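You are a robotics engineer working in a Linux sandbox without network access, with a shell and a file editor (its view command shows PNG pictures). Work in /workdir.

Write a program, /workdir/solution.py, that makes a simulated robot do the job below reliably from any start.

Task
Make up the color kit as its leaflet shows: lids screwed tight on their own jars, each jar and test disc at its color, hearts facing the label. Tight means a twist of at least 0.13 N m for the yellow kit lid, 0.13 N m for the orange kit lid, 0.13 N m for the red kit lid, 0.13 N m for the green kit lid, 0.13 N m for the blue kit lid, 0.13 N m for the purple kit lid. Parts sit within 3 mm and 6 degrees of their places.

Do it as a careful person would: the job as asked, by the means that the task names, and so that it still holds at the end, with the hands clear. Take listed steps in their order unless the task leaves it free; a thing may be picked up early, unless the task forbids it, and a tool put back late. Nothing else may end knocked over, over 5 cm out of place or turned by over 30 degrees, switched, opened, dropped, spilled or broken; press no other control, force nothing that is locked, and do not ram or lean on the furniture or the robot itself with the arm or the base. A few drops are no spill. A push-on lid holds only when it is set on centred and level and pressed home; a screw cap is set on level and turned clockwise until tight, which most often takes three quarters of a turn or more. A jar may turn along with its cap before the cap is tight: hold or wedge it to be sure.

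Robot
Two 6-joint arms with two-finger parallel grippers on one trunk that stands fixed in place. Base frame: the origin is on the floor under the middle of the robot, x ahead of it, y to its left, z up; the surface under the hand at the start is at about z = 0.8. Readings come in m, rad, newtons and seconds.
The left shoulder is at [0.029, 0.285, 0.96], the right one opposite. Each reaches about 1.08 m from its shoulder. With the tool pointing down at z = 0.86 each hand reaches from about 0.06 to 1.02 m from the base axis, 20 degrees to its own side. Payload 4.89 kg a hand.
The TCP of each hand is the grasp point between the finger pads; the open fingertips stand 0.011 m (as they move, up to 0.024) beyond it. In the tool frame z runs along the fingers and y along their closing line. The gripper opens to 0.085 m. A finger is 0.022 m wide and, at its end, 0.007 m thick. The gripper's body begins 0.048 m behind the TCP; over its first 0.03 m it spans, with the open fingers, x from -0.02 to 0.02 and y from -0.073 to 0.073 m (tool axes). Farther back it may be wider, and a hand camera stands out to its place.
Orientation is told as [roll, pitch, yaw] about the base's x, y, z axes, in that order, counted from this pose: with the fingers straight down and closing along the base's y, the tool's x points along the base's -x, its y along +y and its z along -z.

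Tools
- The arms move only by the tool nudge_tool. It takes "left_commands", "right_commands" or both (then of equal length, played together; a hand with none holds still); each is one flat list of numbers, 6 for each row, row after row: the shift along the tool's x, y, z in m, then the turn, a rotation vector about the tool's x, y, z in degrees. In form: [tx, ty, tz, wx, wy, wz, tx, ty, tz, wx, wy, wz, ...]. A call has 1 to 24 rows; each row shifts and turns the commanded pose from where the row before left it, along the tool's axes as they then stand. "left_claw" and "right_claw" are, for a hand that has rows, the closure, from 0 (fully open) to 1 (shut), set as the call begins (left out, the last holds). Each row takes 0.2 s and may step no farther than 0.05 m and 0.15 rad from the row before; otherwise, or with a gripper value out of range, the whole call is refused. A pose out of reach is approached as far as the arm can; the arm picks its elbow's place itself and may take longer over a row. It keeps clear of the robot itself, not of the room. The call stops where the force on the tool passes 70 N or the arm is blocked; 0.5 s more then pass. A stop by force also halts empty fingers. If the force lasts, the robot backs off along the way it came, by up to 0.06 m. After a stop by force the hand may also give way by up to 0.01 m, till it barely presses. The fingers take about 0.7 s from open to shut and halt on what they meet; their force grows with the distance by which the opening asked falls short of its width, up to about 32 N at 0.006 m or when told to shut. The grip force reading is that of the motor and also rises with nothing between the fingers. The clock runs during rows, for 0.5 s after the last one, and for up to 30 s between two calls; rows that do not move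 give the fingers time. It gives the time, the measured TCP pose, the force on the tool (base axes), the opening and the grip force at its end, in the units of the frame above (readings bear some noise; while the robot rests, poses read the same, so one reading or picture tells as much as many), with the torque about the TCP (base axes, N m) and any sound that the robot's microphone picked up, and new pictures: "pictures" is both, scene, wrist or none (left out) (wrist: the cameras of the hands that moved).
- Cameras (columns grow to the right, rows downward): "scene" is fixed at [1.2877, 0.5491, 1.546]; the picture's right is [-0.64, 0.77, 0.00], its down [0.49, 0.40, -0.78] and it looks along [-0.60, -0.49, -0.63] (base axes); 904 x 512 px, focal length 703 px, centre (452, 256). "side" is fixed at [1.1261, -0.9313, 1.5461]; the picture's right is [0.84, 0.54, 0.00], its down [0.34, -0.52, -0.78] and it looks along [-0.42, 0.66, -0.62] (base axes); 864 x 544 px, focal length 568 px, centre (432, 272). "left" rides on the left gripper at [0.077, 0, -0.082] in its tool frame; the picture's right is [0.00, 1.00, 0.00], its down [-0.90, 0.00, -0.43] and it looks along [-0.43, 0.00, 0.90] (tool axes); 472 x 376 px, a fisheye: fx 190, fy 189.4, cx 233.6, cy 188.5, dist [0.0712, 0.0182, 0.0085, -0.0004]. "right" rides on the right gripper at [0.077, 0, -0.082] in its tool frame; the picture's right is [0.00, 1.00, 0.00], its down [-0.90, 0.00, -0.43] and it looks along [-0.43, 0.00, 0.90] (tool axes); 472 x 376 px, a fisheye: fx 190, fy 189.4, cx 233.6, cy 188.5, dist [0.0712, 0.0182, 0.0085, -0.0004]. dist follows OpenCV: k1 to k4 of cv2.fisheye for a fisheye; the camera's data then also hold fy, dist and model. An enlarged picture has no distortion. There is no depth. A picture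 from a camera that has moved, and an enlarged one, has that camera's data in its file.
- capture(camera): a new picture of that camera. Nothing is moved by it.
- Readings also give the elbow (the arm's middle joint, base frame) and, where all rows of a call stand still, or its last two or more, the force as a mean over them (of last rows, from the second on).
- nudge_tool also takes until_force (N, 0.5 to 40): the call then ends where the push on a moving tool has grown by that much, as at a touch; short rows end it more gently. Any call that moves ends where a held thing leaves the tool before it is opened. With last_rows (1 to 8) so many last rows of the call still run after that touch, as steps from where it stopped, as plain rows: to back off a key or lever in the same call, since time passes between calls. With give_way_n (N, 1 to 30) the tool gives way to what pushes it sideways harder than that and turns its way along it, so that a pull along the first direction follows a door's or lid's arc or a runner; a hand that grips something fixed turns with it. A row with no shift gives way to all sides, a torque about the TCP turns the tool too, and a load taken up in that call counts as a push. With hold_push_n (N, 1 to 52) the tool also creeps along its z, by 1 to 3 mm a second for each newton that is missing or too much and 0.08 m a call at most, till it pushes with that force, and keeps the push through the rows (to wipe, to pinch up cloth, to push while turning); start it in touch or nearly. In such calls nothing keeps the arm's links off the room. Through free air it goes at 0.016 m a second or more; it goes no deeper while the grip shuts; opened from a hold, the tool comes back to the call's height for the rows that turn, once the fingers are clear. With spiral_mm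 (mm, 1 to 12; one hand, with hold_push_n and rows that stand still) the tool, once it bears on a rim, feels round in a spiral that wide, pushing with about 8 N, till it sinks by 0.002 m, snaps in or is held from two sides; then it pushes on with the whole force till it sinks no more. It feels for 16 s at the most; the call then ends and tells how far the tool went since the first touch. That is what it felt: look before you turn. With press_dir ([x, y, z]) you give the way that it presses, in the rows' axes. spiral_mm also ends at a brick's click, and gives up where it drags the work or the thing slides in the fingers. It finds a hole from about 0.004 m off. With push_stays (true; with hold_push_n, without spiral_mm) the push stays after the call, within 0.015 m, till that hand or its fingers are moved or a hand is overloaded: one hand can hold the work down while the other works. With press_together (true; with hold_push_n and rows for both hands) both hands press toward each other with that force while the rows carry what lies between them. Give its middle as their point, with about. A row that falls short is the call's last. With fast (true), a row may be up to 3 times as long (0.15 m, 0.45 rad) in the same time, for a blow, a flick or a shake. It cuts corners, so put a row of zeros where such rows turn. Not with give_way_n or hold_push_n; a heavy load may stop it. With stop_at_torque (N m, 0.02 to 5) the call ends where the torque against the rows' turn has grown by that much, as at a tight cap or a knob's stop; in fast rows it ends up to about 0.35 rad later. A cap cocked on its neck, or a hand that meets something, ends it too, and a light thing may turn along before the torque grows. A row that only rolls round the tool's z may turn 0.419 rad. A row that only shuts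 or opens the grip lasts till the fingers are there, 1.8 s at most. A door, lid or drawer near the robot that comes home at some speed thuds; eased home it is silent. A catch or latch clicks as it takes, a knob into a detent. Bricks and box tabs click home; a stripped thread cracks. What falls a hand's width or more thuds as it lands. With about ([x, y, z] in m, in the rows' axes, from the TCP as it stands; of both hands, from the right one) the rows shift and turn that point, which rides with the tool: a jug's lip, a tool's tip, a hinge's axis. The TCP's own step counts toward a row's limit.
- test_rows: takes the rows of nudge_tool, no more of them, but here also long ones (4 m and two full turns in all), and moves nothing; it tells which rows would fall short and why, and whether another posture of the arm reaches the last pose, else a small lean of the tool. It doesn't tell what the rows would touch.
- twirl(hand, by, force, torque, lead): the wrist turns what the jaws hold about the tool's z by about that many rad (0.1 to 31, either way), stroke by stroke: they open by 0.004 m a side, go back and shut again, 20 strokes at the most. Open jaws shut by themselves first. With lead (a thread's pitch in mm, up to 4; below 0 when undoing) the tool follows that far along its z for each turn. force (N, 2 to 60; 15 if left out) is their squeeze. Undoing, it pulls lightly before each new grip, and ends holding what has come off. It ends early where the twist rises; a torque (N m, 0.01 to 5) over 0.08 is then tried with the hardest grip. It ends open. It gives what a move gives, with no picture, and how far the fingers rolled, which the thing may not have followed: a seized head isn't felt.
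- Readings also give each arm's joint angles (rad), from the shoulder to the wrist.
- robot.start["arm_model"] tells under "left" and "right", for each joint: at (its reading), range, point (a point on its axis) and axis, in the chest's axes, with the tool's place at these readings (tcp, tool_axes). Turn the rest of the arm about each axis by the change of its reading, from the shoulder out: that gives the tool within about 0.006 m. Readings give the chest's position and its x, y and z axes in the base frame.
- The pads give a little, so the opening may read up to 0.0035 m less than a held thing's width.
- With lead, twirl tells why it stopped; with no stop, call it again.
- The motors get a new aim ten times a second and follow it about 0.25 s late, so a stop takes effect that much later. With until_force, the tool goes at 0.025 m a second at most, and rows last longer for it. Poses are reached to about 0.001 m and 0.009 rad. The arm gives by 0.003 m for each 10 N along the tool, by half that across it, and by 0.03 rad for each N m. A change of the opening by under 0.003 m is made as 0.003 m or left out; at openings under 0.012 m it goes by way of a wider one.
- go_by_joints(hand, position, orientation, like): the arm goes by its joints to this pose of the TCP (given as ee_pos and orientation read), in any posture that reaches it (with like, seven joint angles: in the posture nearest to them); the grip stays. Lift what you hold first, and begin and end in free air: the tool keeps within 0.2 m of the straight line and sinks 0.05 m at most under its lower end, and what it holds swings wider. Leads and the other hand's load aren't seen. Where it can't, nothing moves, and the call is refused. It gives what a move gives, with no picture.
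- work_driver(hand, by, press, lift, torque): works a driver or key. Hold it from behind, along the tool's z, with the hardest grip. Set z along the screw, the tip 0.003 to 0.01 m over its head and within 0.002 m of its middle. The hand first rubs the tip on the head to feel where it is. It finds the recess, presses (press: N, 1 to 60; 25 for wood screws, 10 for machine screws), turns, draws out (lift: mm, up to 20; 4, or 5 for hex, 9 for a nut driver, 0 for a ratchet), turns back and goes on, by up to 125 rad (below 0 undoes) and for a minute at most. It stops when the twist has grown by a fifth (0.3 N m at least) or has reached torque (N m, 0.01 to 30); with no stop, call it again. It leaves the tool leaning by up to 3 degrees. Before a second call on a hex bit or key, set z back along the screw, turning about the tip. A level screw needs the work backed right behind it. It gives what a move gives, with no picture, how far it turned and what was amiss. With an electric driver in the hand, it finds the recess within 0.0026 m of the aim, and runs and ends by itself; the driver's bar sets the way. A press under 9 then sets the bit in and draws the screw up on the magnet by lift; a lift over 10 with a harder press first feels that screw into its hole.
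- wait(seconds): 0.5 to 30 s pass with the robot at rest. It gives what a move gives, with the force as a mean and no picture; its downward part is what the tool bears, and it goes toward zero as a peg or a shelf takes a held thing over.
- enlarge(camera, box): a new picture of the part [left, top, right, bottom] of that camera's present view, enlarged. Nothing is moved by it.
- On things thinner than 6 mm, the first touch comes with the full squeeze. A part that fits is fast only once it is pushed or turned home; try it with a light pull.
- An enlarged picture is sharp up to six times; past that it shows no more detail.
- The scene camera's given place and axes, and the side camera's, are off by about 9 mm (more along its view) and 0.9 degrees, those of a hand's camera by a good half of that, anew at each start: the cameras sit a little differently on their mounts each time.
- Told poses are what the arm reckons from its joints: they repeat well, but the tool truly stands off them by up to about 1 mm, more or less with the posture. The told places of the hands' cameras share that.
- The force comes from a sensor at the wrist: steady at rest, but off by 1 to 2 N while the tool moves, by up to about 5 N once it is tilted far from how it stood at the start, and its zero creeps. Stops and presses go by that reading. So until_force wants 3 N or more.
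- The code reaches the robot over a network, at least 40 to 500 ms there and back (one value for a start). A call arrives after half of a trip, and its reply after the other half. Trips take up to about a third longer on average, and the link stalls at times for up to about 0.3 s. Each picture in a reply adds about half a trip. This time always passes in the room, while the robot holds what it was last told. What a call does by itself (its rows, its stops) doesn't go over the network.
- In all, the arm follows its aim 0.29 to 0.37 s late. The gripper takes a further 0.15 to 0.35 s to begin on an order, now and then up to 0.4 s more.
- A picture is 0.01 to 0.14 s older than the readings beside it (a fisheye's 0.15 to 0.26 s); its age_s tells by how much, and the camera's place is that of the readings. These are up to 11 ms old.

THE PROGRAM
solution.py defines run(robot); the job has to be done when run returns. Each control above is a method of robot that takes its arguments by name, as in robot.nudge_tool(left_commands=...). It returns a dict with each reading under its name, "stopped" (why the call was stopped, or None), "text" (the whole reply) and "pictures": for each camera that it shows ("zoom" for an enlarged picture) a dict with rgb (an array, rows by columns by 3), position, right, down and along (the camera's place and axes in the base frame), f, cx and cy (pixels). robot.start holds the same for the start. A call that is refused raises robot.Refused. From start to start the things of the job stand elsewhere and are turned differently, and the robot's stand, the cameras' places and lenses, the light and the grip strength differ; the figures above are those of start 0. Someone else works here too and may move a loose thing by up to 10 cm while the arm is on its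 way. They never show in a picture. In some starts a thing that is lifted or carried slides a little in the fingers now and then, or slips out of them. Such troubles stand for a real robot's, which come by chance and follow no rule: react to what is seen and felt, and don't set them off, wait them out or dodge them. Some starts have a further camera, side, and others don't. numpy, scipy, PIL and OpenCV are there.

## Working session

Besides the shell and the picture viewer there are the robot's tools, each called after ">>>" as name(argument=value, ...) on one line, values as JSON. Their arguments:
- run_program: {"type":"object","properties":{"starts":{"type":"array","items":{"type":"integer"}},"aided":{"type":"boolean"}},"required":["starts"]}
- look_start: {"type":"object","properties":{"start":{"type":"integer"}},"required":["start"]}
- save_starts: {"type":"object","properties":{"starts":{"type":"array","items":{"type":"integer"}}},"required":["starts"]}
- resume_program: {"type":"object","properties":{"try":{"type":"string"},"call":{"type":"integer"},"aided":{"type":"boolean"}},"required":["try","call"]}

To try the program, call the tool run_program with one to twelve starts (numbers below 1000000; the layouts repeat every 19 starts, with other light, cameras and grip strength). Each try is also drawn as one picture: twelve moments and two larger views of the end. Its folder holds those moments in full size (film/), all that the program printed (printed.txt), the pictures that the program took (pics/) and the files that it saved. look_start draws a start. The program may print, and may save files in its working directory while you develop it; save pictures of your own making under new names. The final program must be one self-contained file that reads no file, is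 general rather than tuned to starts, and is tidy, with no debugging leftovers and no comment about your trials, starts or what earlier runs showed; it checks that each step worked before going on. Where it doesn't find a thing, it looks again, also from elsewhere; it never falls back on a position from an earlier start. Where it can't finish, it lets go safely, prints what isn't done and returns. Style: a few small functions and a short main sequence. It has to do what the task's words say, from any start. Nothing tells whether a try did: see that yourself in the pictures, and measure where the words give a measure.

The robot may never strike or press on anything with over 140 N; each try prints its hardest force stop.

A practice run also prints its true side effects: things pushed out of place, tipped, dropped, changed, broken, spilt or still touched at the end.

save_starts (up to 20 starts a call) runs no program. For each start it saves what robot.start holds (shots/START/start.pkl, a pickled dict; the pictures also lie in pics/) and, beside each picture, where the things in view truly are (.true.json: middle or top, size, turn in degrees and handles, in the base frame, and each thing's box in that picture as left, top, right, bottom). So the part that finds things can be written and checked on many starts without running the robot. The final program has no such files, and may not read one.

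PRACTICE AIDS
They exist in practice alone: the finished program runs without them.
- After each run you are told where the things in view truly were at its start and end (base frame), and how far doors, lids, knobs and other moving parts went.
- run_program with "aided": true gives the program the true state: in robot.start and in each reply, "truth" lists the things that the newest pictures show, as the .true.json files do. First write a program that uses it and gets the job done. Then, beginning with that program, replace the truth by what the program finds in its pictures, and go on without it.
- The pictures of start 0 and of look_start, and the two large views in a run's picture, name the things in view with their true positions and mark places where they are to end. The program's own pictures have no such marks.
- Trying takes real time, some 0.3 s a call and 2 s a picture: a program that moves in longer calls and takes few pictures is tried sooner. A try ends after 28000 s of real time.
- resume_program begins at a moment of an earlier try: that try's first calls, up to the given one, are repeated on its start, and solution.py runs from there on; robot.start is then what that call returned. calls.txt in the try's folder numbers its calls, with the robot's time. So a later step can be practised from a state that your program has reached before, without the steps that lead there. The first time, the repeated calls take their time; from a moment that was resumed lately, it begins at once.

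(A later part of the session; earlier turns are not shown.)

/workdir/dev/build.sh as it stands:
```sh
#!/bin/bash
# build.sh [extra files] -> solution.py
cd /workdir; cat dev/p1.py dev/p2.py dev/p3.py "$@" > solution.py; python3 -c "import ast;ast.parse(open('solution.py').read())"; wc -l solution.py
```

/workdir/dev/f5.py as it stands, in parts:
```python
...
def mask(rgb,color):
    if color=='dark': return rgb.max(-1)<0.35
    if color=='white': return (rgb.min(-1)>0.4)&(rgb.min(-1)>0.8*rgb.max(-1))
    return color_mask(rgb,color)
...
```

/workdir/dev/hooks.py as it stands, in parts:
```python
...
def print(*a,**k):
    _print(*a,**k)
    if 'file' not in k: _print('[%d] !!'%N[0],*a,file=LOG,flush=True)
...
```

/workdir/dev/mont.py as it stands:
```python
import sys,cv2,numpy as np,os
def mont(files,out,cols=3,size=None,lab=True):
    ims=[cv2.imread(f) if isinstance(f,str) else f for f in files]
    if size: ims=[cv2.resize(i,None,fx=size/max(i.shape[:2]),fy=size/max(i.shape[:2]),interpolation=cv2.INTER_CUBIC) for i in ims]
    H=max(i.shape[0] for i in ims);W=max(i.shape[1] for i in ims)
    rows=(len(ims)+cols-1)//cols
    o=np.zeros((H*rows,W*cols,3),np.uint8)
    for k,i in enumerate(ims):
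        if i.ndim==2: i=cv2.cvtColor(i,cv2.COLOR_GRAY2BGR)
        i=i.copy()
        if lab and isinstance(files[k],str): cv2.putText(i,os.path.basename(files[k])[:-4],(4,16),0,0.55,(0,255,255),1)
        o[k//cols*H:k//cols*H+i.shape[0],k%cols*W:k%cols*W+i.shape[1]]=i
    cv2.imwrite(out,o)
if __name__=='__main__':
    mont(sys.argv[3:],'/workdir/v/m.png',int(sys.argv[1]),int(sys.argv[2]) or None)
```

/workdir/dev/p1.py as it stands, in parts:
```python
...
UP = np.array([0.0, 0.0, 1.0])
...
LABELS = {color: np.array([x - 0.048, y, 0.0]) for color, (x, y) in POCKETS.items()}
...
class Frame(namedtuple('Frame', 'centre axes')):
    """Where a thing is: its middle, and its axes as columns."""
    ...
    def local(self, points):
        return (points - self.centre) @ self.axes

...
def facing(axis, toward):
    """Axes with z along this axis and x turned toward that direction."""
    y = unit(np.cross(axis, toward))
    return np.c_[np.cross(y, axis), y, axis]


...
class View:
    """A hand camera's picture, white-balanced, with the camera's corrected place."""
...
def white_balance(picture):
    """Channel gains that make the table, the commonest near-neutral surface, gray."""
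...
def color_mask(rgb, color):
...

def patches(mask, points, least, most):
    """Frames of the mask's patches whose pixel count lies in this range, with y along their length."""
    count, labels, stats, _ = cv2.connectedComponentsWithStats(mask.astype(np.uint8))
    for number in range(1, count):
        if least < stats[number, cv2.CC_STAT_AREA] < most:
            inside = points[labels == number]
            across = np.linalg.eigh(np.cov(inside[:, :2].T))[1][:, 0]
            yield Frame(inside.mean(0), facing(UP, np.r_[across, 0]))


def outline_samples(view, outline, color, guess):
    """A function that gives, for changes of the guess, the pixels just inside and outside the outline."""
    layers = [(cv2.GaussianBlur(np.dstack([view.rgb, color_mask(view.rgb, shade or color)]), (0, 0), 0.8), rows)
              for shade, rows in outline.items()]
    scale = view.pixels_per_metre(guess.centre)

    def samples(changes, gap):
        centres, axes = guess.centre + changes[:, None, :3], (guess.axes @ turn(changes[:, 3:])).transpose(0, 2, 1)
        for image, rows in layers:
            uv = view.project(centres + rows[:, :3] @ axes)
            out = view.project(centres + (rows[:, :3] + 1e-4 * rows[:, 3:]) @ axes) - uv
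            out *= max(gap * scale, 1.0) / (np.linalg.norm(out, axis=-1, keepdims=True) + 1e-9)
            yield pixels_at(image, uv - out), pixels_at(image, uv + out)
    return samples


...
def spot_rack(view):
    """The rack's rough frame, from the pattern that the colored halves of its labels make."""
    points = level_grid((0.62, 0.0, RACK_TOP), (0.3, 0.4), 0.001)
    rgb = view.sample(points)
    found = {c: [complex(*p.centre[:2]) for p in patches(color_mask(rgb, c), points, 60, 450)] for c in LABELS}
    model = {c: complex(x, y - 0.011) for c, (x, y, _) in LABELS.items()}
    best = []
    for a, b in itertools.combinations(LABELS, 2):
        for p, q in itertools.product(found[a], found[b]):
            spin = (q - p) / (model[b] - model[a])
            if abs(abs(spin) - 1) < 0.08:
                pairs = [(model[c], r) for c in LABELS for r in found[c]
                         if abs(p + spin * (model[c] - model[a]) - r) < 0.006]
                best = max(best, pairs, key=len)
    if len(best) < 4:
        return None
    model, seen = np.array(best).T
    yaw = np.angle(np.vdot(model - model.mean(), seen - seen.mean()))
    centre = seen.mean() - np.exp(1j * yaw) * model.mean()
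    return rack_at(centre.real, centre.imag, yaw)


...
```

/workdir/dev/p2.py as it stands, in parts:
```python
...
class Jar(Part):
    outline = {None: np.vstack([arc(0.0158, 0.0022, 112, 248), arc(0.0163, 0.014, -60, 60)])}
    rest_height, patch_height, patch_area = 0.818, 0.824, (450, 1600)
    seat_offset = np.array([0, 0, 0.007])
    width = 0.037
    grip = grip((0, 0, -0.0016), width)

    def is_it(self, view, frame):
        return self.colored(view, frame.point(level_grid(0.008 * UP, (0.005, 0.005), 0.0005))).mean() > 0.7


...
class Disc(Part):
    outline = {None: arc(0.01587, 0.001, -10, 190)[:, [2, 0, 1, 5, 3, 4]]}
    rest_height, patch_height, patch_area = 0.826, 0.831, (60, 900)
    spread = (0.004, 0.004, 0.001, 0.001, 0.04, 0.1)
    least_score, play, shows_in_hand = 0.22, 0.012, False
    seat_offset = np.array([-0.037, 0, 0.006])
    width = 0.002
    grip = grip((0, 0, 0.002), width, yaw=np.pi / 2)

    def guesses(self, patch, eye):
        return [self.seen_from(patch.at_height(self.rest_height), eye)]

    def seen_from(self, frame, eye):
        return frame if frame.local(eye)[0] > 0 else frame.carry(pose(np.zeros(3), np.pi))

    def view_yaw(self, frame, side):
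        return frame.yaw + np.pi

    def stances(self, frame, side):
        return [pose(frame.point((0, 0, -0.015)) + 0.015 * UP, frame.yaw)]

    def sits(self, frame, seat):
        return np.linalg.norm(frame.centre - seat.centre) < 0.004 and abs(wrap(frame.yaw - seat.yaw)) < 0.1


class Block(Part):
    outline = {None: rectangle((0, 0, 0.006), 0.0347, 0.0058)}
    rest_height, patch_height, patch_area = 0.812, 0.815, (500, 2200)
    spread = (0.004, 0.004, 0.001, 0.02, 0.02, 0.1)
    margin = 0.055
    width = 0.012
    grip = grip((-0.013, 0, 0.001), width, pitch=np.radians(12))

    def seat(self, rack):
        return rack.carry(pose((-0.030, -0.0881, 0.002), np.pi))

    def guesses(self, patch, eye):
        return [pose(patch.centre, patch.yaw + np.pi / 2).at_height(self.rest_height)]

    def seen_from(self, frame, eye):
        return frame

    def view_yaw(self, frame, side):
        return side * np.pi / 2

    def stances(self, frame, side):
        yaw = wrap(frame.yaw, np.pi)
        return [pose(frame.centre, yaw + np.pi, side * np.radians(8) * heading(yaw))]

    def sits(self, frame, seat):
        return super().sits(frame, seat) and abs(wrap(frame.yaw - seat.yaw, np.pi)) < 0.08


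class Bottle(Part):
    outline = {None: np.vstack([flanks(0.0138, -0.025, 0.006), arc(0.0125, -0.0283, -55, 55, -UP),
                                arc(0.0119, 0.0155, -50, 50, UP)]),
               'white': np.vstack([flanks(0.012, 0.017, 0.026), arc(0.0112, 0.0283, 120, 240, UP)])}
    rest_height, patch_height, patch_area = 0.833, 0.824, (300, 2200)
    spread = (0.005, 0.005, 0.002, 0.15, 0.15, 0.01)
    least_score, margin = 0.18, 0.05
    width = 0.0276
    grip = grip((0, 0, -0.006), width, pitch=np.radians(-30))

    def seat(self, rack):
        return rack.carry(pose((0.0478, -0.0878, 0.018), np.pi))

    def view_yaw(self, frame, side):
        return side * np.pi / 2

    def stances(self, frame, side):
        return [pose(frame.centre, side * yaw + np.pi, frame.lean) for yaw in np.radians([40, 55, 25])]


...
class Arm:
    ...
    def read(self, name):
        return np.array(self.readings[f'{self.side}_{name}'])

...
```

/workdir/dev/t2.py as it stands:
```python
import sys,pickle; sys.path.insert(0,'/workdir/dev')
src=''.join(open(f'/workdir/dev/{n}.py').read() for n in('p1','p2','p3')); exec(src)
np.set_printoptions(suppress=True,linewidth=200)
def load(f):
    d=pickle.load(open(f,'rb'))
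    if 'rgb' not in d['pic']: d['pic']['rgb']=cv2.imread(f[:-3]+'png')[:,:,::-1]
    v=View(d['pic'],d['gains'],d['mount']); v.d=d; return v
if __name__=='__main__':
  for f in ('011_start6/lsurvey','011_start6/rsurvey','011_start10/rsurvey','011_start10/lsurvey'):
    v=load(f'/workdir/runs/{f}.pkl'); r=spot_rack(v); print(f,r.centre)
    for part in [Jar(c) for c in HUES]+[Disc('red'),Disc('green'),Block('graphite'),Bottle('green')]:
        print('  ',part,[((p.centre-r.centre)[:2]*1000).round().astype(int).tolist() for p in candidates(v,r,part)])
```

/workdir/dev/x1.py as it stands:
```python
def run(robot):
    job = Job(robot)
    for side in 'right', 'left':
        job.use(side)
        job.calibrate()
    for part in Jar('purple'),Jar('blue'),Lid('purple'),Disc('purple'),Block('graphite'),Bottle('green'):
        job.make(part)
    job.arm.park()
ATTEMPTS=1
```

```bash
cd /workdir; python3 - <<'E'
s=open('dev/p1.py').read()
a=s.index('def patches('); b=s.index('def outline_samples')
s=s[:a]+'''def patches(mask, points, least, most):
    """Frames, with y along their length, of the mask's patches whose (width, length) in mm lies in this range."""
    count, labels, stats, _ = cv2.connectedComponentsWithStats(mask.astype(np.uint8))
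    for number in range(1, count):
        if stats[number, cv2.CC_STAT_AREA] > 30:
            inside = points[labels == number]
            frame = Frame(inside.mean(0), facing(UP, np.r_[np.linalg.eigh(np.cov(inside[:, :2].T))[1][:, 0], 0]))
            size = 1000 * np.ptp(frame.local(inside)[:, :2], axis=0)
            if np.all(size > least) and np.all(size < most):
                yield frame


'''+s[b:]
s=s.replace("patches(color_mask(rgb, c), points, 60, 450)] for c in LABELS}","patches(color_mask(rgb, c), points, (4, 10), (19, 31))]\n             for c in LABELS}")
open('dev/p1.py','w').write(s)
s=open('dev/p2.py').read()
s=s.replace('patch_area','patch_size').replace('(450, 1600)','((22, 26), (46, 58))').replace('(60, 900)','((2, 20), (36, 44))').replace('(500, 2200)','((7, 58), (34, 100))').replace('(300, 2200)','((12, 22), (40, 75))')
open('dev/p2.py','w').write(s)
E
python3 dev/t2.py | grep -v "jar"; cat > dev/t3.py <<'E'
from t2 import *
import json,glob
bad=0
for k in range(19):
    st=pickle.load(open(f'/workdir/shots/{k}/start.pkl','rb')); out=[]
    for s in('left','right'):
        p=st['pictures'][s]; v=View(p,white_balance(p),np.zeros(6)); r=spot_rack(v); out.append(r and (r.centre[:2].round(3).tolist(),round(np.degrees(r.yaw))))
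    print(k,out)
E
cd dev; python3 t3.py
```

```text
011_start6/lsurvey [ 0.52845306 -0.04943228  0.821     ]
   red disc [[18, 372], [7, -29]]
   green disc [[-87, 177], [61, -300], [81, 360]]
   graphite block []
   green bottle [[-90, 175], [192, -206], [83, 362]]
011_start6/rsurvey [ 0.55430778 -0.06350465  0.821     ]
   red disc [[-90, -286], [5, -43]]
   green disc [[-114, 168], [152, -207], [29, -325], [-71, 66]]
   graphite block [[-67, -336]]
   green bottle [[-116, 176], [156, -208], [31, -329], [57, 364]]
011_start10/rsurvey [0.57004907 0.05456193 0.821     ]
   red disc [[-58, -300], [-6, 353], [7, -44]]
   green disc [[-82, 169], [186, -224], [-71, 65]]
   graphite block [[-35, -350]]
   green bottle [[-84, 176], [191, -226], [63, 320], [137, -340]]
011_start10/lsurvey [0.57159026 0.05602047 0.821     ]
   red disc [[-7, 369], [7, -30]]
   green disc [[-81, 190], [64, 326], [-71, 78]]
   graphite block [[20, 96]]
   green bottle [[-83, 189], [196, -212], [65, 327]]
0 [([0.628, 0.048], 0), ([0.621, 0.05], 0)]
1 [([0.632, -0.031], -2), ([0.639, -0.038], -3)]
2 [([0.584, 0.057], 1), ([0.579, 0.062], 1)]
3 [([0.579, -0.034], -2), ([0.583, -0.026], -1)]
4 [([0.498, 0.051], 3), ([0.496, 0.047], 4)]
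5 [([0.541, 0.003], 1), ([0.545, -0.004], 0)]
6 [([0.527, -0.054], 0), ([0.531, -0.041], -1)]
7 [([0.622, -0.047], -94), ([0.612, -0.063], -94)]
8 [([0.679, 0.003], 0), ([0.68, 0.005], 1)]
9 [([0.582, -0.055], 0), ([0.574, -0.059], 0)]
10 [([0.568, 0.053], 1), ([0.576, 0.043], 1)]
11 [([0.627, -0.046], 1), ([0.629, -0.048], 0)]
12 [([0.685, 0.099], -1), ([0.673, 0.094], 0)]
13 [([0.545, -0.032], -8), ([0.544, -0.038], -8)]
14 [([0.531, 0.031], -87), ([0.52, 0.024], -87)]
15 [([0.623, -0.059], 0), ([0.622, -0.047], 0)]
16 [([0.579, -0.003], -1), ([0.569, -0.011], 0)]
17 [([0.519, -0.002], -1), ([0.527, -0.014], -1)]
18 [([0.678, -0.032], 0), ([0.675, -0.03], 1)]
```

```bash
cd /workdir; dev/build.sh dev/hooks.py dev/x1.py
```

```text
897 solution.py
```

>>> run_program(starts=[0,6], aided=true)

```text
start 0: the program ran to its end; ended at 327 s after 169 calls; force stops 0; side effects: none; picture: runs/012_start0/film.png
truly, at the start (base frame, m): color kit rack middle [0.627, 0.05, 0.813], turned -90.0 degrees; yellow kit jar middle [0.647, 0.31, 0.82], turned 30.0 degrees; yellow test disc middle [0.638, -0.233, 0.826], turned -90.0 degrees; orange kit jar middle [0.726, 0.208, 0.82], turned 29.0 degrees; orange test disc middle [0.698, -0.233, 0.826], turned -90.0 degrees; red kit jar middle [0.627, 0.375, 0.82], turned -90.0 degrees; red test disc middle [0.638, -0.123, 0.826], turned -90.0 degrees; green kit jar middle [0.745, 0.378, 0.817], turned -7.0 degrees; green test disc middle [0.698, -0.178, 0.826], turned -90.0 degrees; blue kit jar middle [0.627, 0.231, 0.82], turned -90.0 degrees; blue test disc middle [0.698, -0.123, 0.826], turned -90.0 degrees; purple kit jar middle [0.738, 0.291, 0.819], turned -59.0 degrees; purple test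 disc middle [0.638, -0.178, 0.826], turned -90.0 degrees; green kit bottle middle [0.725, -0.311, 0.834], turned -45.0 degrees; graphite block middle [0.587, -0.302, 0.812], turned -87.0 degrees; yellow kit lid middle [0.511, -0.111, 0.809], turned 4.0 degrees
truly, at the end (base frame, m): color kit rack middle [0.627, 0.05, 0.813], turned -90.0 degrees; yellow kit jar middle [0.647, 0.31, 0.82], turned 30.0 degrees; yellow test disc middle [0.64, -0.234, 0.826], turned -89.0 degrees; orange kit jar middle [0.726, 0.208, 0.82], turned 30.0 degrees; orange test disc middle [0.7, -0.231, 0.826], turned -89.0 degrees; red kit jar middle [0.627, 0.375, 0.82], turned -90.0 degrees; red test disc middle [0.638, -0.122, 0.826], turned -90.0 degrees; green kit jar middle [0.746, 0.378, 0.817], turned -7.0 degrees; green test disc middle [0.7, -0.178, 0.826], turned -89.0 degrees; blue kit jar middle [0.627, 0.231, 0.82], turned -90.0 degrees; blue test disc middle [0.698, -0.124, 0.826], turned -90.0 degrees; purple kit jar middle [0.738, 0.291, 0.819], turned -59.0 degrees; purple test disc middle [0.639, -0.179, 0.826], turned -89.0 degrees; green kit bottle middle [0.725, -0.311, 0.834], turned -45.0 degrees; graphite block middle [0.586, -0.3, 0.812], turned -86.0 degrees; yellow kit lid middle [0.511, -0.111, 0.809], turned 4.0 degrees
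purple jar: gone from where it was seen
blue jar: gone from where it was seen
purple lid: not in the fingers
purple disc: it does not go into its place
graphite block: it does not go into its place
green bottle: not found

start 6: the program ran to its end; ended at 342 s after 237 calls; force stops 0; side effects: none; picture: runs/012_start6/film.png
truly, at the start (base frame, m): color kit rack middle [0.527, -0.05, 0.813], turned -90.0 degrees; yellow kit jar middle [0.535, 0.23, 0.82], turned 127.0 degrees; yellow test disc middle [0.538, -0.333, 0.826], turned -90.0 degrees; orange kit jar middle [0.637, 0.13, 0.819], turned -96.0 degrees; orange test disc middle [0.598, -0.333, 0.826], turned -90.0 degrees; red kit jar middle [0.548, 0.325, 0.82], turned 156.0 degrees; red test disc middle [0.538, -0.223, 0.826], turned -90.0 degrees; green kit jar middle [0.613, 0.312, 0.82], turned 93.0 degrees; green test disc middle [0.598, -0.278, 0.826], turned -90.0 degrees; blue kit jar middle [0.527, 0.131, 0.82], turned -90.0 degrees; blue test disc middle [0.598, -0.223, 0.826], turned -90.0 degrees; purple kit jar middle [0.625, 0.222, 0.82], turned -163.0 degrees; purple test disc middle [0.538, -0.278, 0.826], turned -90.0 degrees; green kit bottle middle [0.587, -0.398, 0.834], turned -90.0 degrees; graphite block middle [0.487, -0.402, 0.812], turned -87.0 degrees; yellow kit lid middle [0.409, -0.221, 0.808], turned 80.0 degrees
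truly, at the end (base frame, m): color kit rack middle [0.527, -0.05, 0.813], turned -90.0 degrees; yellow kit jar middle [0.535, 0.23, 0.82], turned 127.0 degrees; yellow test disc middle [0.539, -0.333, 0.826], turned -90.0 degrees; orange kit jar middle [0.637, 0.13, 0.819], turned -96.0 degrees; orange test disc middle [0.599, -0.333, 0.826], turned -90.0 degrees; red kit jar middle [0.548, 0.325, 0.82], turned 156.0 degrees; red test disc middle [0.54, -0.224, 0.826], turned -91.0 degrees; green kit jar middle [0.613, 0.312, 0.82], turned 93.0 degrees; green test disc middle [0.599, -0.277, 0.826], turned -90.0 degrees; blue kit jar middle [0.527, 0.127, 0.82], turned -90.0 degrees; blue test disc middle [0.599, -0.222, 0.826], turned -90.0 degrees; purple kit jar middle [0.625, 0.218, 0.82], turned -162.0 degrees; purple test disc middle [0.538, -0.276, 0.826], turned -91.0 degrees; green kit bottle middle [0.575, -0.138, 0.839], turned -36.0 degrees; graphite block middle [0.497, -0.138, 0.824], turned -90.0 degrees; yellow kit lid middle [0.409, -0.221, 0.808], turned 80.0 degrees
purple jar: it does not go into its place
blue jar: it does not go into its place
purple lid: not on its jar
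purple disc: it does not go into its place
graphite block: not in its place
green bottle: not in its place
```

```bash
cd /workdir; cut -c1-230 runs/012_start0/log.txt | head -70
```

```text
[12] mount [ 0.0013  0.0021 -0.0026 -0.0146  0.0031 -0.0186] 0.07 [6, 6, 6, 6]
[25] mount [-0.0001  0.0021 -0.0082  0.0003  0.0085  0.0089] 0.07 [6, 6, 6, 6]
[25] == purple jar clock 48.2 real 67
[29]     fit purple [718.8, 289.4, 843.6] y-176.8 t5.4 s0.28 moved [-13.7  -1.5  25.6]
[29]   measure NONE ('true', [738.0, 291.0, 819.0], -59.0, 19)
[35]     fit purple [560.1, -185.0, 823.1] y148.6 t6.7 s0.60 moved [-0.2  0.4  5.1]
[35]   measure NONE ('true', [738.0, 291.0, 819.0], -59.0, 19)
[36]     fit purple [710.4, 260.2, 837.0] y-117.8 t16.5 s0.33 moved [-12.  -29.8  19. ]
[36]   measure ok ('true', [738.0, 291.0, 819.0], -59.0, 19)
[41]     fit purple [712.9, 286.4, 846.4] y166.5 t9.1 s0.27 moved [ 2.4 26.2  9.4]
[41]   measure NONE ('true', [738.0, 291.0, 819.0], -59.0, 19)
[41] !! purple jar: gone from where it was seen
[42]     l {} [664.6, 260.1, 922.0] y-0.2 t0.1 F [-0.1, -0.2, -0.2] T [0.03, -0.01, 0.0] w 0.0525  
[42] == blue jar clock 80.4 real 108
[48]     fit blue [606.5, 193.0, 845.7] y-106.7 t14.4 s0.51 moved [-11.9 -38.4  27.7]
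[48]   measure ok ('true', [627.0, 231.0, 820.0], -90.0, 0)
[53]     fit blue [598.2, 212.3, 846.1] y150.1 t32.8 s0.13 moved [-8.3 19.2  0.3]
[53]   measure NONE ('true', [627.0, 231.0, 820.0], -90.0, 0)
[53] !! blue jar: gone from where it was seen
[54]     l {} [561.3, 193.9, 931.0] y0.1 t0.2 F [0.3, 0.2, 0.1] T [-0.02, 0.06, -0.01] w 0.0525  
[54] == purple lid clock 105.3 real 139
[60]     fit purple [561.4, -185.9, 814.4] y148.2 t0.7 s0.63 moved [-1.3  0.8  5.4]
[60]   measure ok 
[63]     fit purple [559.9, -185.3, 813.0] y-179.5 t0.3 s0.67 moved [-1.5  0.6 -1.5]
[63]   measure ok 
[65]     r {'until_force': 4} [559.4, -186.0, 833.7] y-0.2 t0.5 F [-0.3, 0.6, 0.6] T [-0.09, -0.03, 0.02] w 0.0532  
[66]     r {} [559.6, -185.2, 838.8] y0.0 t0.5 F [0.1, 0.2, 1.7] T [-0.01, -0.03, 0.02] w 0.0 stopped in row 1 (right hand): the held thing left the tool; 
[67]     r {} [559.2, -185.2, 878.1] y0.0 t0.6 F [-0.3, 0.8, 0.2] T [-0.12, -0.04, -0.01] w 0.0 stopped in row 2 (right hand): the held thing left the tool; 
[68] !! purple lid: not in the fingers
[69]     r {} [559.5, -185.2, 878.8] y0.0 t0.5 F [-0.2, 0.8, -0.1] T [-0.12, -0.03, -0.02] w 0.0535  
[70] == purple disc clock 137.3 real 187
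[74]     fit purple [640.0, -174.7, 826.9] y-179.3 t3.0 s0.33 moved [1.5 0.5 0.9]
[74]   measure ok ('true', [638.0, -178.0, 826.0], -90.0, 3)
[77]     fit purple [639.4, -175.5, 826.8] y-178.7 t3.7 s0.39 moved [-0.6 -0.8 -0.1]
[77]   measure ok ('true', [638.0, -178.0, 826.0], -90.0, 3)
[79]     r {'until_force': 4} [638.7, -176.4, 852.7] y-88.8 t0.2 F [-0.2, 0.4, 0.8] T [-0.06, -0.03, 0.0] w 0.0145  
[80]     r {} [638.7, -176.4, 852.6] y-88.8 t0.2 F [-0.2, 0.3, 0.7] T [-0.06, -0.04, 0.0] w 0.0015  
[84]   rack [628.2, 50.6, 821.0] y1.3 t0.0 ([0.627, 0.05, 0.813], -90.0)
[86]     r {'until_force': 4} [567.0, 21.2, 863.4] y-88.8 t0.1 F [0.1, 0.3, 0.8] T [-0.03, 0.0, 0.0] w 0.0015 stopped in row 12 (right hand): the force on the tool change 
[86]   insert False
[89]   rack [628.1, 50.4, 821.0] y1.2 t0.0 ([0.627, 0.05, 0.813], -90.0)
[91]     r {'until_force': 4} [566.6, 21.1, 864.5] y-89.0 t0.2 F [-0.4, 0.1, 0.8] T [-0.02, 0.0, 0.02] w 0.0015 stopped in row 11 (right hand): the force on the tool change 
[91]   insert False
[94]   rack [628.1, 50.8, 821.0] y1.3 t0.0 ([0.627, 0.05, 0.813], -90.0)
[96]     r {'until_force': 4} [566.7, 21.4, 864.3] y-88.7 t0.2 F [-0.4, 0.5, 0.9] T [-0.08, 0.01, 0.0] w 0.0015 stopped in row 11 (right hand): the force on the tool change 
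[96]   insert False
[99]     r {'until_force': 4} [638.8, -175.9, 854.1] y-88.7 t0.3 F [-0.1, 0.4, 1.8] T [-0.05, 0.01, 0.02] w 0.0015  
[100]     r {} [638.8, -176.0, 854.1] y-88.7 t0.3 F [0.0, 0.2, 0.6] T [-0.04, -0.01, 0.02] w 0.0107  
[101] !! purple disc: it does not go into its place
[102]     r {} [638.7, -175.9, 899.2] y-88.7 t0.3 F [-0.1, 0.0, 0.0] T [0.0, -0.01, -0.01] w 0.014  
[103] == graphite block clock 206.6 real 333
[107]     fit graphite [589.7, -298.4, 814.6] y3.9 t0.6 s0.55 moved [-0.5  0.7  2.6]
[107]   measure ok ('true', [587.0, -302.0, 812.0], -87.0, 0)
[110]     fit graphite [589.7, -300.7, 812.8] y4.5 t0.7 s0.56 moved [ 0.1 -2.3 -1.7]
[110]   measure ok ('true', [587.0, -302.0, 812.0], -87.0, 0)
[112]     r {'until_force': 4} [608.2, -296.3, 837.3] y3.6 t14.4 F [0.1, 0.4, 0.9] T [-0.03, -0.02, 0.04] w 0.0272  
[113]     r {} [608.1, -296.3, 837.2] y3.6 t14.4 F [-0.1, 0.3, 0.9] T [-0.01, -0.04, 0.04] w 0.0125  
[117]   rack [628.0, 50.5, 821.0] y1.3 t0.0 ([0.627, 0.05, 0.813], -90.0)
[119]     fit graphite [595.9, -35.6, 863.5] y-175.0 t11.0 s0.30 moved [-4.   3.1  0.4]
[119]   measure ok ('true', [596.0, -38.0, 862.0], -90.0, 8)
[120]     r {'until_force': 4} [622.2, -38.2, 852.2] y-3.6 t16.1 F [0.0, 0.8, 1.1] T [-0.09, -0.02, 0.05] w 0.0125 stopped in row 15 (right hand): the force on the tool change 
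[120]   insert False
[123]   rack [628.2, 50.6, 821.0] y1.2 t0.0 ([0.627, 0.05, 0.813], -90.0)
[125]     fit graphite [596.0, -36.3, 870.1] y-176.5 t12.2 s0.20 moved [-4.5  2.6  6.4]
[125]   measure NONE ('true', [597.0, -38.0, 863.0], -89.0, 8)
[126]     r {'until_force': 4} [618.0, -37.4, 851.5] y1.3 t12.0 F [0.1, 0.2, 1.0] T [-0.08, -0.02, 0.01] w 0.0125 stopped in row 15 (right hand): the force on the tool change 
[126]   insert False
[129]   rack [628.3, 50.5, 821.0] y1.3 t0.0 ([0.627, 0.05, 0.813], -90.0)
[131]     fit graphite [595.8, -35.1, 866.9] y-176.9 t11.4 s0.23 moved [-4.2  3.   4. ]
[131]   measure NONE ('true', [596.0, -38.0, 862.0], -90.0, 7)
```

```bash
cd /workdir; grep -v "rack" runs/012_start6/log.txt | cut -c1-200 | sed -n '1,22p;42,200p' | sed 's/until_force/uf/; s/the push on the tool has grown.*/PUSH/'
```

```text
[12] mount [ 0.0015 -0.0023  0.0005  0.0046 -0.0164  0.0089] 0.09 [6, 6, 6, 6]
[25] mount [ 0.0023  0.0002 -0.0047 -0.0029 -0.0081  0.0455] 0.13 [6, 6, 6, 6]
[25] == purple jar clock 38.0 real 57
[29]     fit purple [624.7, 216.8, 822.6] y-166.4 t0.3 s0.45 moved [-0.1  0.4  4.6]
[29]   measure ok ('true', [625.0, 222.0, 820.0], -163.0, 0)
[32]     fit purple [624.9, 219.3, 821.2] y179.0 t0.7 s0.46 moved [ 0.2  2.5 -1.4]
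[32]   measure ok ('true', [625.0, 222.0, 820.0], -163.0, 0)
[34]     l {'uf': 4} [625.1, 219.6, 843.3] y-0.2 t0.8 F [-0.7, 0.8, 0.0] T [-0.12, -0.09, 0.0] w 0.0524  
[35]     l {} [625.1, 219.6, 843.4] y-0.2 t0.8 F [-0.4, 0.7, 0.0] T [-0.12, -0.06, 0.0] w 0.0368  
[41]     fit purple [500.4, -76.5, 864.5] y179.5 t0.9 s0.23 moved [-0.  -1.2 -3. ]
[41]   measure NONE ('true', [499.0, -76.0, 865.0], -164.0, 1)
[42]     l {'uf': 4} [500.3, -75.5, 858.4] y-2.2 t0.2 F [0.1, 0.6, -0.6] T [-0.08, 0.0, 0.0] w 0.0368 stopped in row 12 (left hand): the force on the tool changed 
[42]   insert False
[47]     fit purple [498.7, -77.9, 865.2] y173.5 t0.5 s0.24 moved [ 0.3 -1.5 -2.9]
[47]   measure NONE ('true', [498.0, -77.0, 866.0], -164.0, 1)
[48]     l {'uf': 4} [500.1, -76.3, 858.0] y-2.2 t0.5 F [0.2, 0.8, 0.1] T [-0.1, 0.02, 0.01] w 0.0368 stopped in row 13 (left hand): the force on the tool changed 
[48]   insert False
[53]     fit purple [501.7, -76.9, 858.0] y176.9 t8.4 s0.20 moved [  1.4  -0.5 -10.1]
[53]   measure NONE ('true', [499.0, -77.0, 866.0], -164.0, 1)
[54]     l {'uf': 4} [498.8, -76.3, 858.1] y-2.2 t0.0 F [-0.5, 0.3, 0.0] T [-0.05, -0.07, 0.01] w 0.0368 stopped in row 13 (left hand): the force on the tool changed 
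[54]   insert False
[57]     l {'uf': 4} [624.8, 219.3, 843.4] y0.3 t0.9 F [0.1, 0.5, 0.5] T [-0.07, 0.01, 0.02] w 0.0368 stopped in row 22 (left hand): the force on the tool changed 
[89]   measure ok ('true', [501.0, -20.0, 866.0], -92.0, 0)
[90]     l {'uf': 4} [501.3, -18.6, 856.7] y-1.7 t0.9 F [-0.4, 0.8, -0.3] T [-0.12, -0.06, 0.03] w 0.0368 stopped in row 14 (left hand): the force on the tool changed 
[90]   insert False
[93]     l {'uf': 4} [527.3, 127.9, 842.4] y0.1 t0.5 F [-0.3, 0.7, 0.2] T [-0.11, -0.05, 0.01] w 0.0368 stopped in row 23 (left hand): the force on the tool changed 
[94]     l {} [527.2, 128.0, 842.4] y0.1 t0.5 F [-0.3, 0.8, 0.1] T [-0.13, -0.04, 0.01] w 0.0456  
[95] !! blue jar: it does not go into its place
[96]     l {} [526.9, 127.9, 887.0] y0.1 t0.5 F [0.7, 0.2, -1.3] T [-0.05, 0.1, -0.01] w 0.0516  
[97] == purple lid clock 145.4 real 286
[101]     fit purple [643.4, 217.4, 793.6] y-170.2 t13.3 s0.42 moved [ 12.8   2.8 -15.4]
[101]   measure NONE 
[107]     fit purple [436.2, -281.2, 813.2] y138.7 t0.5 s0.72 moved [-0.3  0.6  4.2]
[107]   measure ok 
[110]     fit purple [436.1, -283.1, 812.2] y-178.2 t0.3 s0.65 moved [-0.1 -1.9 -0.9]
[110]   measure ok 
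[112]     r {'uf': 4} [436.6, -283.1, 832.7] y-0.3 t0.3 F [0.2, -0.3, 0.4] T [0.01, 0.02, 0.01] w 0.0532  
[113]     r {} [436.5, -283.0, 832.8] y-0.1 t0.3 F [0.5, 0.2, 0.2] T [-0.04, 0.06, 0.01] w 0.038  
[119]     fit purple [501.4, -78.2, 881.1] y177.0 t0.4 s0.56 moved [ 0.5 -0.4 -1.5]
[119]   measure ok 
[120]     r {'uf': 4} [500.2, -76.1, 858.3] y-1.1 t0.3 F [0.7, 0.0, 0.2] T [0.0, 0.09, 0.01] w 0.038  
[120]   insert True
[121]     r {} [500.2, -76.1, 858.3] y-1.1 t0.3 F [1.0, -0.1, 0.3] T [0.01, 0.13, 0.01] w 0.0468  
[127]     fit purple [512.1, -79.0, 828.6] y-177.5 t34.9 s0.08 moved [ 11.6  -2.3 -13.8]
[127]   measure NONE 
[127]   seated False None
[127] !! purple lid: not on its jar
[128]     r {} [455.1, -77.8, 927.4] y0.0 t0.2 F [0.9, 0.3, -0.3] T [-0.06, 0.14, -0.01] w 0.0528  
[128] == purple disc clock 187.1 real 357
[132]     fit purple [538.1, -279.7, 825.9] y178.3 t3.8 s0.32 moved [ 2.5 -0.3 -0.1]
[132]   measure ok ('true', [538.0, -278.0, 826.0], -90.0, 3)
[135]     fit purple [538.3, -279.0, 825.9] y178.8 t4.2 s0.41 moved [0.3 0.7 0.1]
[135]   measure ok ('true', [538.0, -278.0, 826.0], -90.0, 3)
[137]     r {'uf': 4} [538.0, -279.4, 851.7] y-91.4 t0.3 F [0.9, 0.0, -0.1] T [0.01, 0.09, 0.02] w 0.014  
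[138]     r {} [537.9, -279.5, 851.8] y-91.4 t0.4 F [0.7, -0.4, -0.5] T [0.04, 0.08, 0.03] w 0.0016  
[144]     r {'uf': 4} [464.0, -76.2, 861.1] y-91.2 t0.3 F [0.8, 0.0, -0.6] T [-0.02, 0.13, 0.02] w 0.0016 stopped in row 13 (right hand): the force on the tool change 
[144]   insert False
[149]     r {'uf': 4} [463.1, -75.8, 862.1] y-91.1 t0.3 F [0.9, -0.4, 0.9] T [0.05, 0.02, 0.02] w 0.0016 stopped in row 12 (right hand): the force on the tool change 
[149]   insert False
[154]     r {'uf': 4} [463.4, -76.0, 861.7] y-91.5 t0.4 F [1.3, -0.5, 0.2] T [0.06, 0.07, 0.03] w 0.0016 stopped in row 14 (right hand): the force on the tool change 
[154]   insert False
[157]     r {'uf': 4} [538.2, -278.7, 852.5] y-90.9 t0.2 F [0.1, -0.3, 0.8] T [0.04, 0.06, 0.03] w 0.0016  
[158]     r {} [538.2, -278.7, 852.5] y-90.9 t0.1 F [0.3, -0.5, 0.9] T [0.05, 0.03, 0.02] w 0.0108  
[159] !! purple disc: it does not go into its place
[160]     r {} [537.6, -278.7, 897.4] y-90.9 t0.3 F [0.2, 0.0, 0.0] T [-0.02, 0.02, 0.0] w 0.014  
[161] == graphite block clock 243.1 real 492
[165]     fit graphite [483.6, -402.4, 811.5] y1.9 t1.3 s0.58 moved [ 1.  -1.2 -0.5]
[165]   measure ok ('true', [487.0, -402.0, 812.0], -87.0, 0)
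[168]     fit graphite [484.7, -400.5, 811.9] y2.0 t0.5 s0.63 moved [1.1 1.9 0.4]
[168]   measure ok ('true', [487.0, -402.0, 812.0], -87.0, 0)
[170]     r {'uf': 4} [502.8, -396.4, 836.4] y1.1 t14.2 F [0.9, -0.3, 0.6] T [0.02, 0.12, 0.0] w 0.0268  
[171]     r {} [502.9, -396.4, 836.4] y1.1 t14.2 F [0.9, -0.3, 0.7] T [0.02, 0.15, -0.01] w 0.0124  
[177]     fit graphite [497.8, -135.8, 858.1] y-177.2 t10.2 s0.29 moved [ 3.5  2.2 -4.8]
[177]   measure NONE ('true', [496.0, -138.0, 863.0], -92.0, 5)
[178]     r {'uf': 4} [512.7, -138.1, 849.6] y-1.4 t12.0 F [0.4, -1.1, -0.3] T [0.12, 0.05, 0.0] w 0.012 stopped in row 15 (right hand): the force on the tool change 
[178]   insert True
[179]     r {} [512.7, -138.2, 849.7] y-1.4 t12.0 F [0.4, -1.1, 0.1] T [0.12, 0.06, 0.0] w 0.0208  
[185]     fit graphite [497.6, -139.3, 824.8] y177.1 t1.5 s0.56 moved [ 3.7 -2.4  1.8]
[185]   measure ok ('true', [497.0, -138.0, 824.0], -90.0, 0)
[185]   seated False None
[185] !! graphite block: not in its place
[186]     r {} [493.2, -182.0, 907.2] y90.0 t0.2 F [1.4, 0.3, 0.0] T [-0.06, 0.19, 0.02] w 0.0276  
[187] == green bottle clock 280.4 real 565
[191]     fit green [437.1, 122.6, 823.7] y-77.4 t42.0 s0.00 moved [-2.2 12.6 -9.3]
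[191]   measure NONE ('true', [587.0, -398.0, 834.0], -90.0, 0)
[192]     fit green [602.3, -284.2, 838.9] y172.7 t27.9 s0.04 moved [-0.7 -3.9  5.9]
[192]   measure NONE ('true', [587.0, -398.0, 834.0], -90.0, 0)
[193]     fit green [718.9, -277.7, 830.5] y171.8 t11.3 s0.09 moved [10.5  0.1 -2.5]
[193]   measure NONE ('true', [587.0, -398.0, 834.0], -90.0, 0)
[199]     fit green [435.1, 125.5, 830.4] y75.1 t3.2 s0.04 moved [ 1.6 -1.7 -2.6]
[199]   measure NONE ('true', [587.0, -398.0, 834.0], -90.0, 0)
[200]     fit green [711.0, -292.0, 821.9] y116.2 t14.4 s0.11 moved [ 11.7 -23.2 -11.1]
[200]   measure NONE ('true', [587.0, -398.0, 834.0], -90.0, 0)
[201]     fit green [614.4, 306.2, 838.7] y-144.2 t21.3 s0.12 moved [-1.2 -0.1  5.7]
[201]   measure NONE ('true', [587.0, -398.0, 834.0], -90.0, 0)
[205]     fit green [410.7, 117.2, 768.6] y54.2 t19.8 s0.07 moved [-23.  -15.4 -64.4]
[205]   measure NONE ('true', [587.0, -398.0, 834.0], -90.0, 0)
[206]     fit green [701.8, -275.8, 830.0] y114.2 t15.1 s0.10 moved [  2.1 -11.5  -3. ]
[206]   measure NONE ('true', [587.0, -398.0, 834.0], -90.0, 0)
[207]     fit green [566.9, -398.4, 822.2] y91.8 t46.3 s0.00 moved [  3.1 -29.1 -10.8]
[207]   measure NONE ('true', [587.0, -398.0, 834.0], -90.0, 0)
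[212]     fit green [437.2, 137.5, 830.8] y-79.2 t26.1 s-0.01 moved [-6.9 20.3 -2.2]
[212]   measure NONE ('true', [587.0, -398.0, 834.0], -90.0, 0)
[213]     fit green [694.1, -267.5, 870.3] y161.5 t24.0 s-0.00 moved [-15.3   8.1  37.3]
[213]   measure NONE ('true', [587.0, -398.0, 834.0], -90.0, 0)
[214]     fit green [582.8, -395.5, 837.5] y109.2 t1.8 s0.21 moved [ 1.7 -3.2  4.5]
[214]   measure ok ('true', [587.0, -398.0, 834.0], -90.0, 0)
[217]     fit green [584.6, -395.5, 835.6] y97.2 t1.2 s0.22 moved [ 1.8 -0.  -1.9]
[217]   measure ok ('true', [587.0, -398.0, 834.0], -90.0, 0)
[219]     r {'uf': 4} [578.0, -386.6, 850.0] y-55.0 t29.2 F [2.2, 0.7, 0.4] T [-0.05, 0.31, -0.2] w 0.0424  
[220]     r {} [578.0, -386.6, 850.1] y-55.0 t29.2 F [2.0, 0.5, 0.4] T [-0.06, 0.29, -0.2] w 0.0276  
[226]     fit green [567.2, -139.0, 878.0] y-176.3 t19.3 s0.13 moved [-5.1 -0.6 -1. ]
[226]   measure NONE ('true', [575.0, -139.0, 878.0], -36.0, 1)
[227]     r {'uf': 4} [560.2, -138.0, 854.9] y-1.3 t29.7 F [1.8, 1.1, 1.3] T [-0.13, 0.23, -0.1] w 0.0276 stopped in row 16 (right hand): the force on the tool change 
[227]   insert True
[228]     r {} [560.2, -138.0, 854.9] y-1.3 t29.8 F [1.5, 1.1, 1.0] T [-0.16, 0.22, -0.11] w 0.0364  
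[234]     fit green [576.4, -136.6, 839.7] y-93.5 t4.0 s0.30 moved [4.9 1.7 0.7]
[234]   measure ok ('true', [575.0, -138.0, 839.0], -36.0, 0)
[234]   seated False None
[234] !! green bottle: not in its place
[235]     r {} [571.5, -183.1, 923.6] y89.9 t0.2 F [1.2, 0.6, 0.7] T [-0.12, 0.17, 0.02] w 0.0424  
```

```bash
cd /workdir; python3 dev/mont.py 4 380 runs/012_start0/p00{29,41,48,53,63}.png runs/012_start0/p0119.png runs/012_start6/p00{32,41}.png runs/012_start6/p0{119,207,217,226}.png; sed -n 60,72p runs/012_start0/calls.txt | cut -c1-200
```

```text
60 117.0 s enlarge
61 119.0 s nudge_tool
62 120.9 s nudge_tool
63 121.3 s enlarge
64 123.8 s nudge_tool
65 127.9 s nudge_tool
66 130.7 s nudge_tool
67 132.0 s nudge_tool
68 133.5 s nudge_tool
69 135.6 s nudge_tool
70 137.3 s nudge_tool
71 139.0 s nudge_tool
72 141.2 s nudge_tool
```

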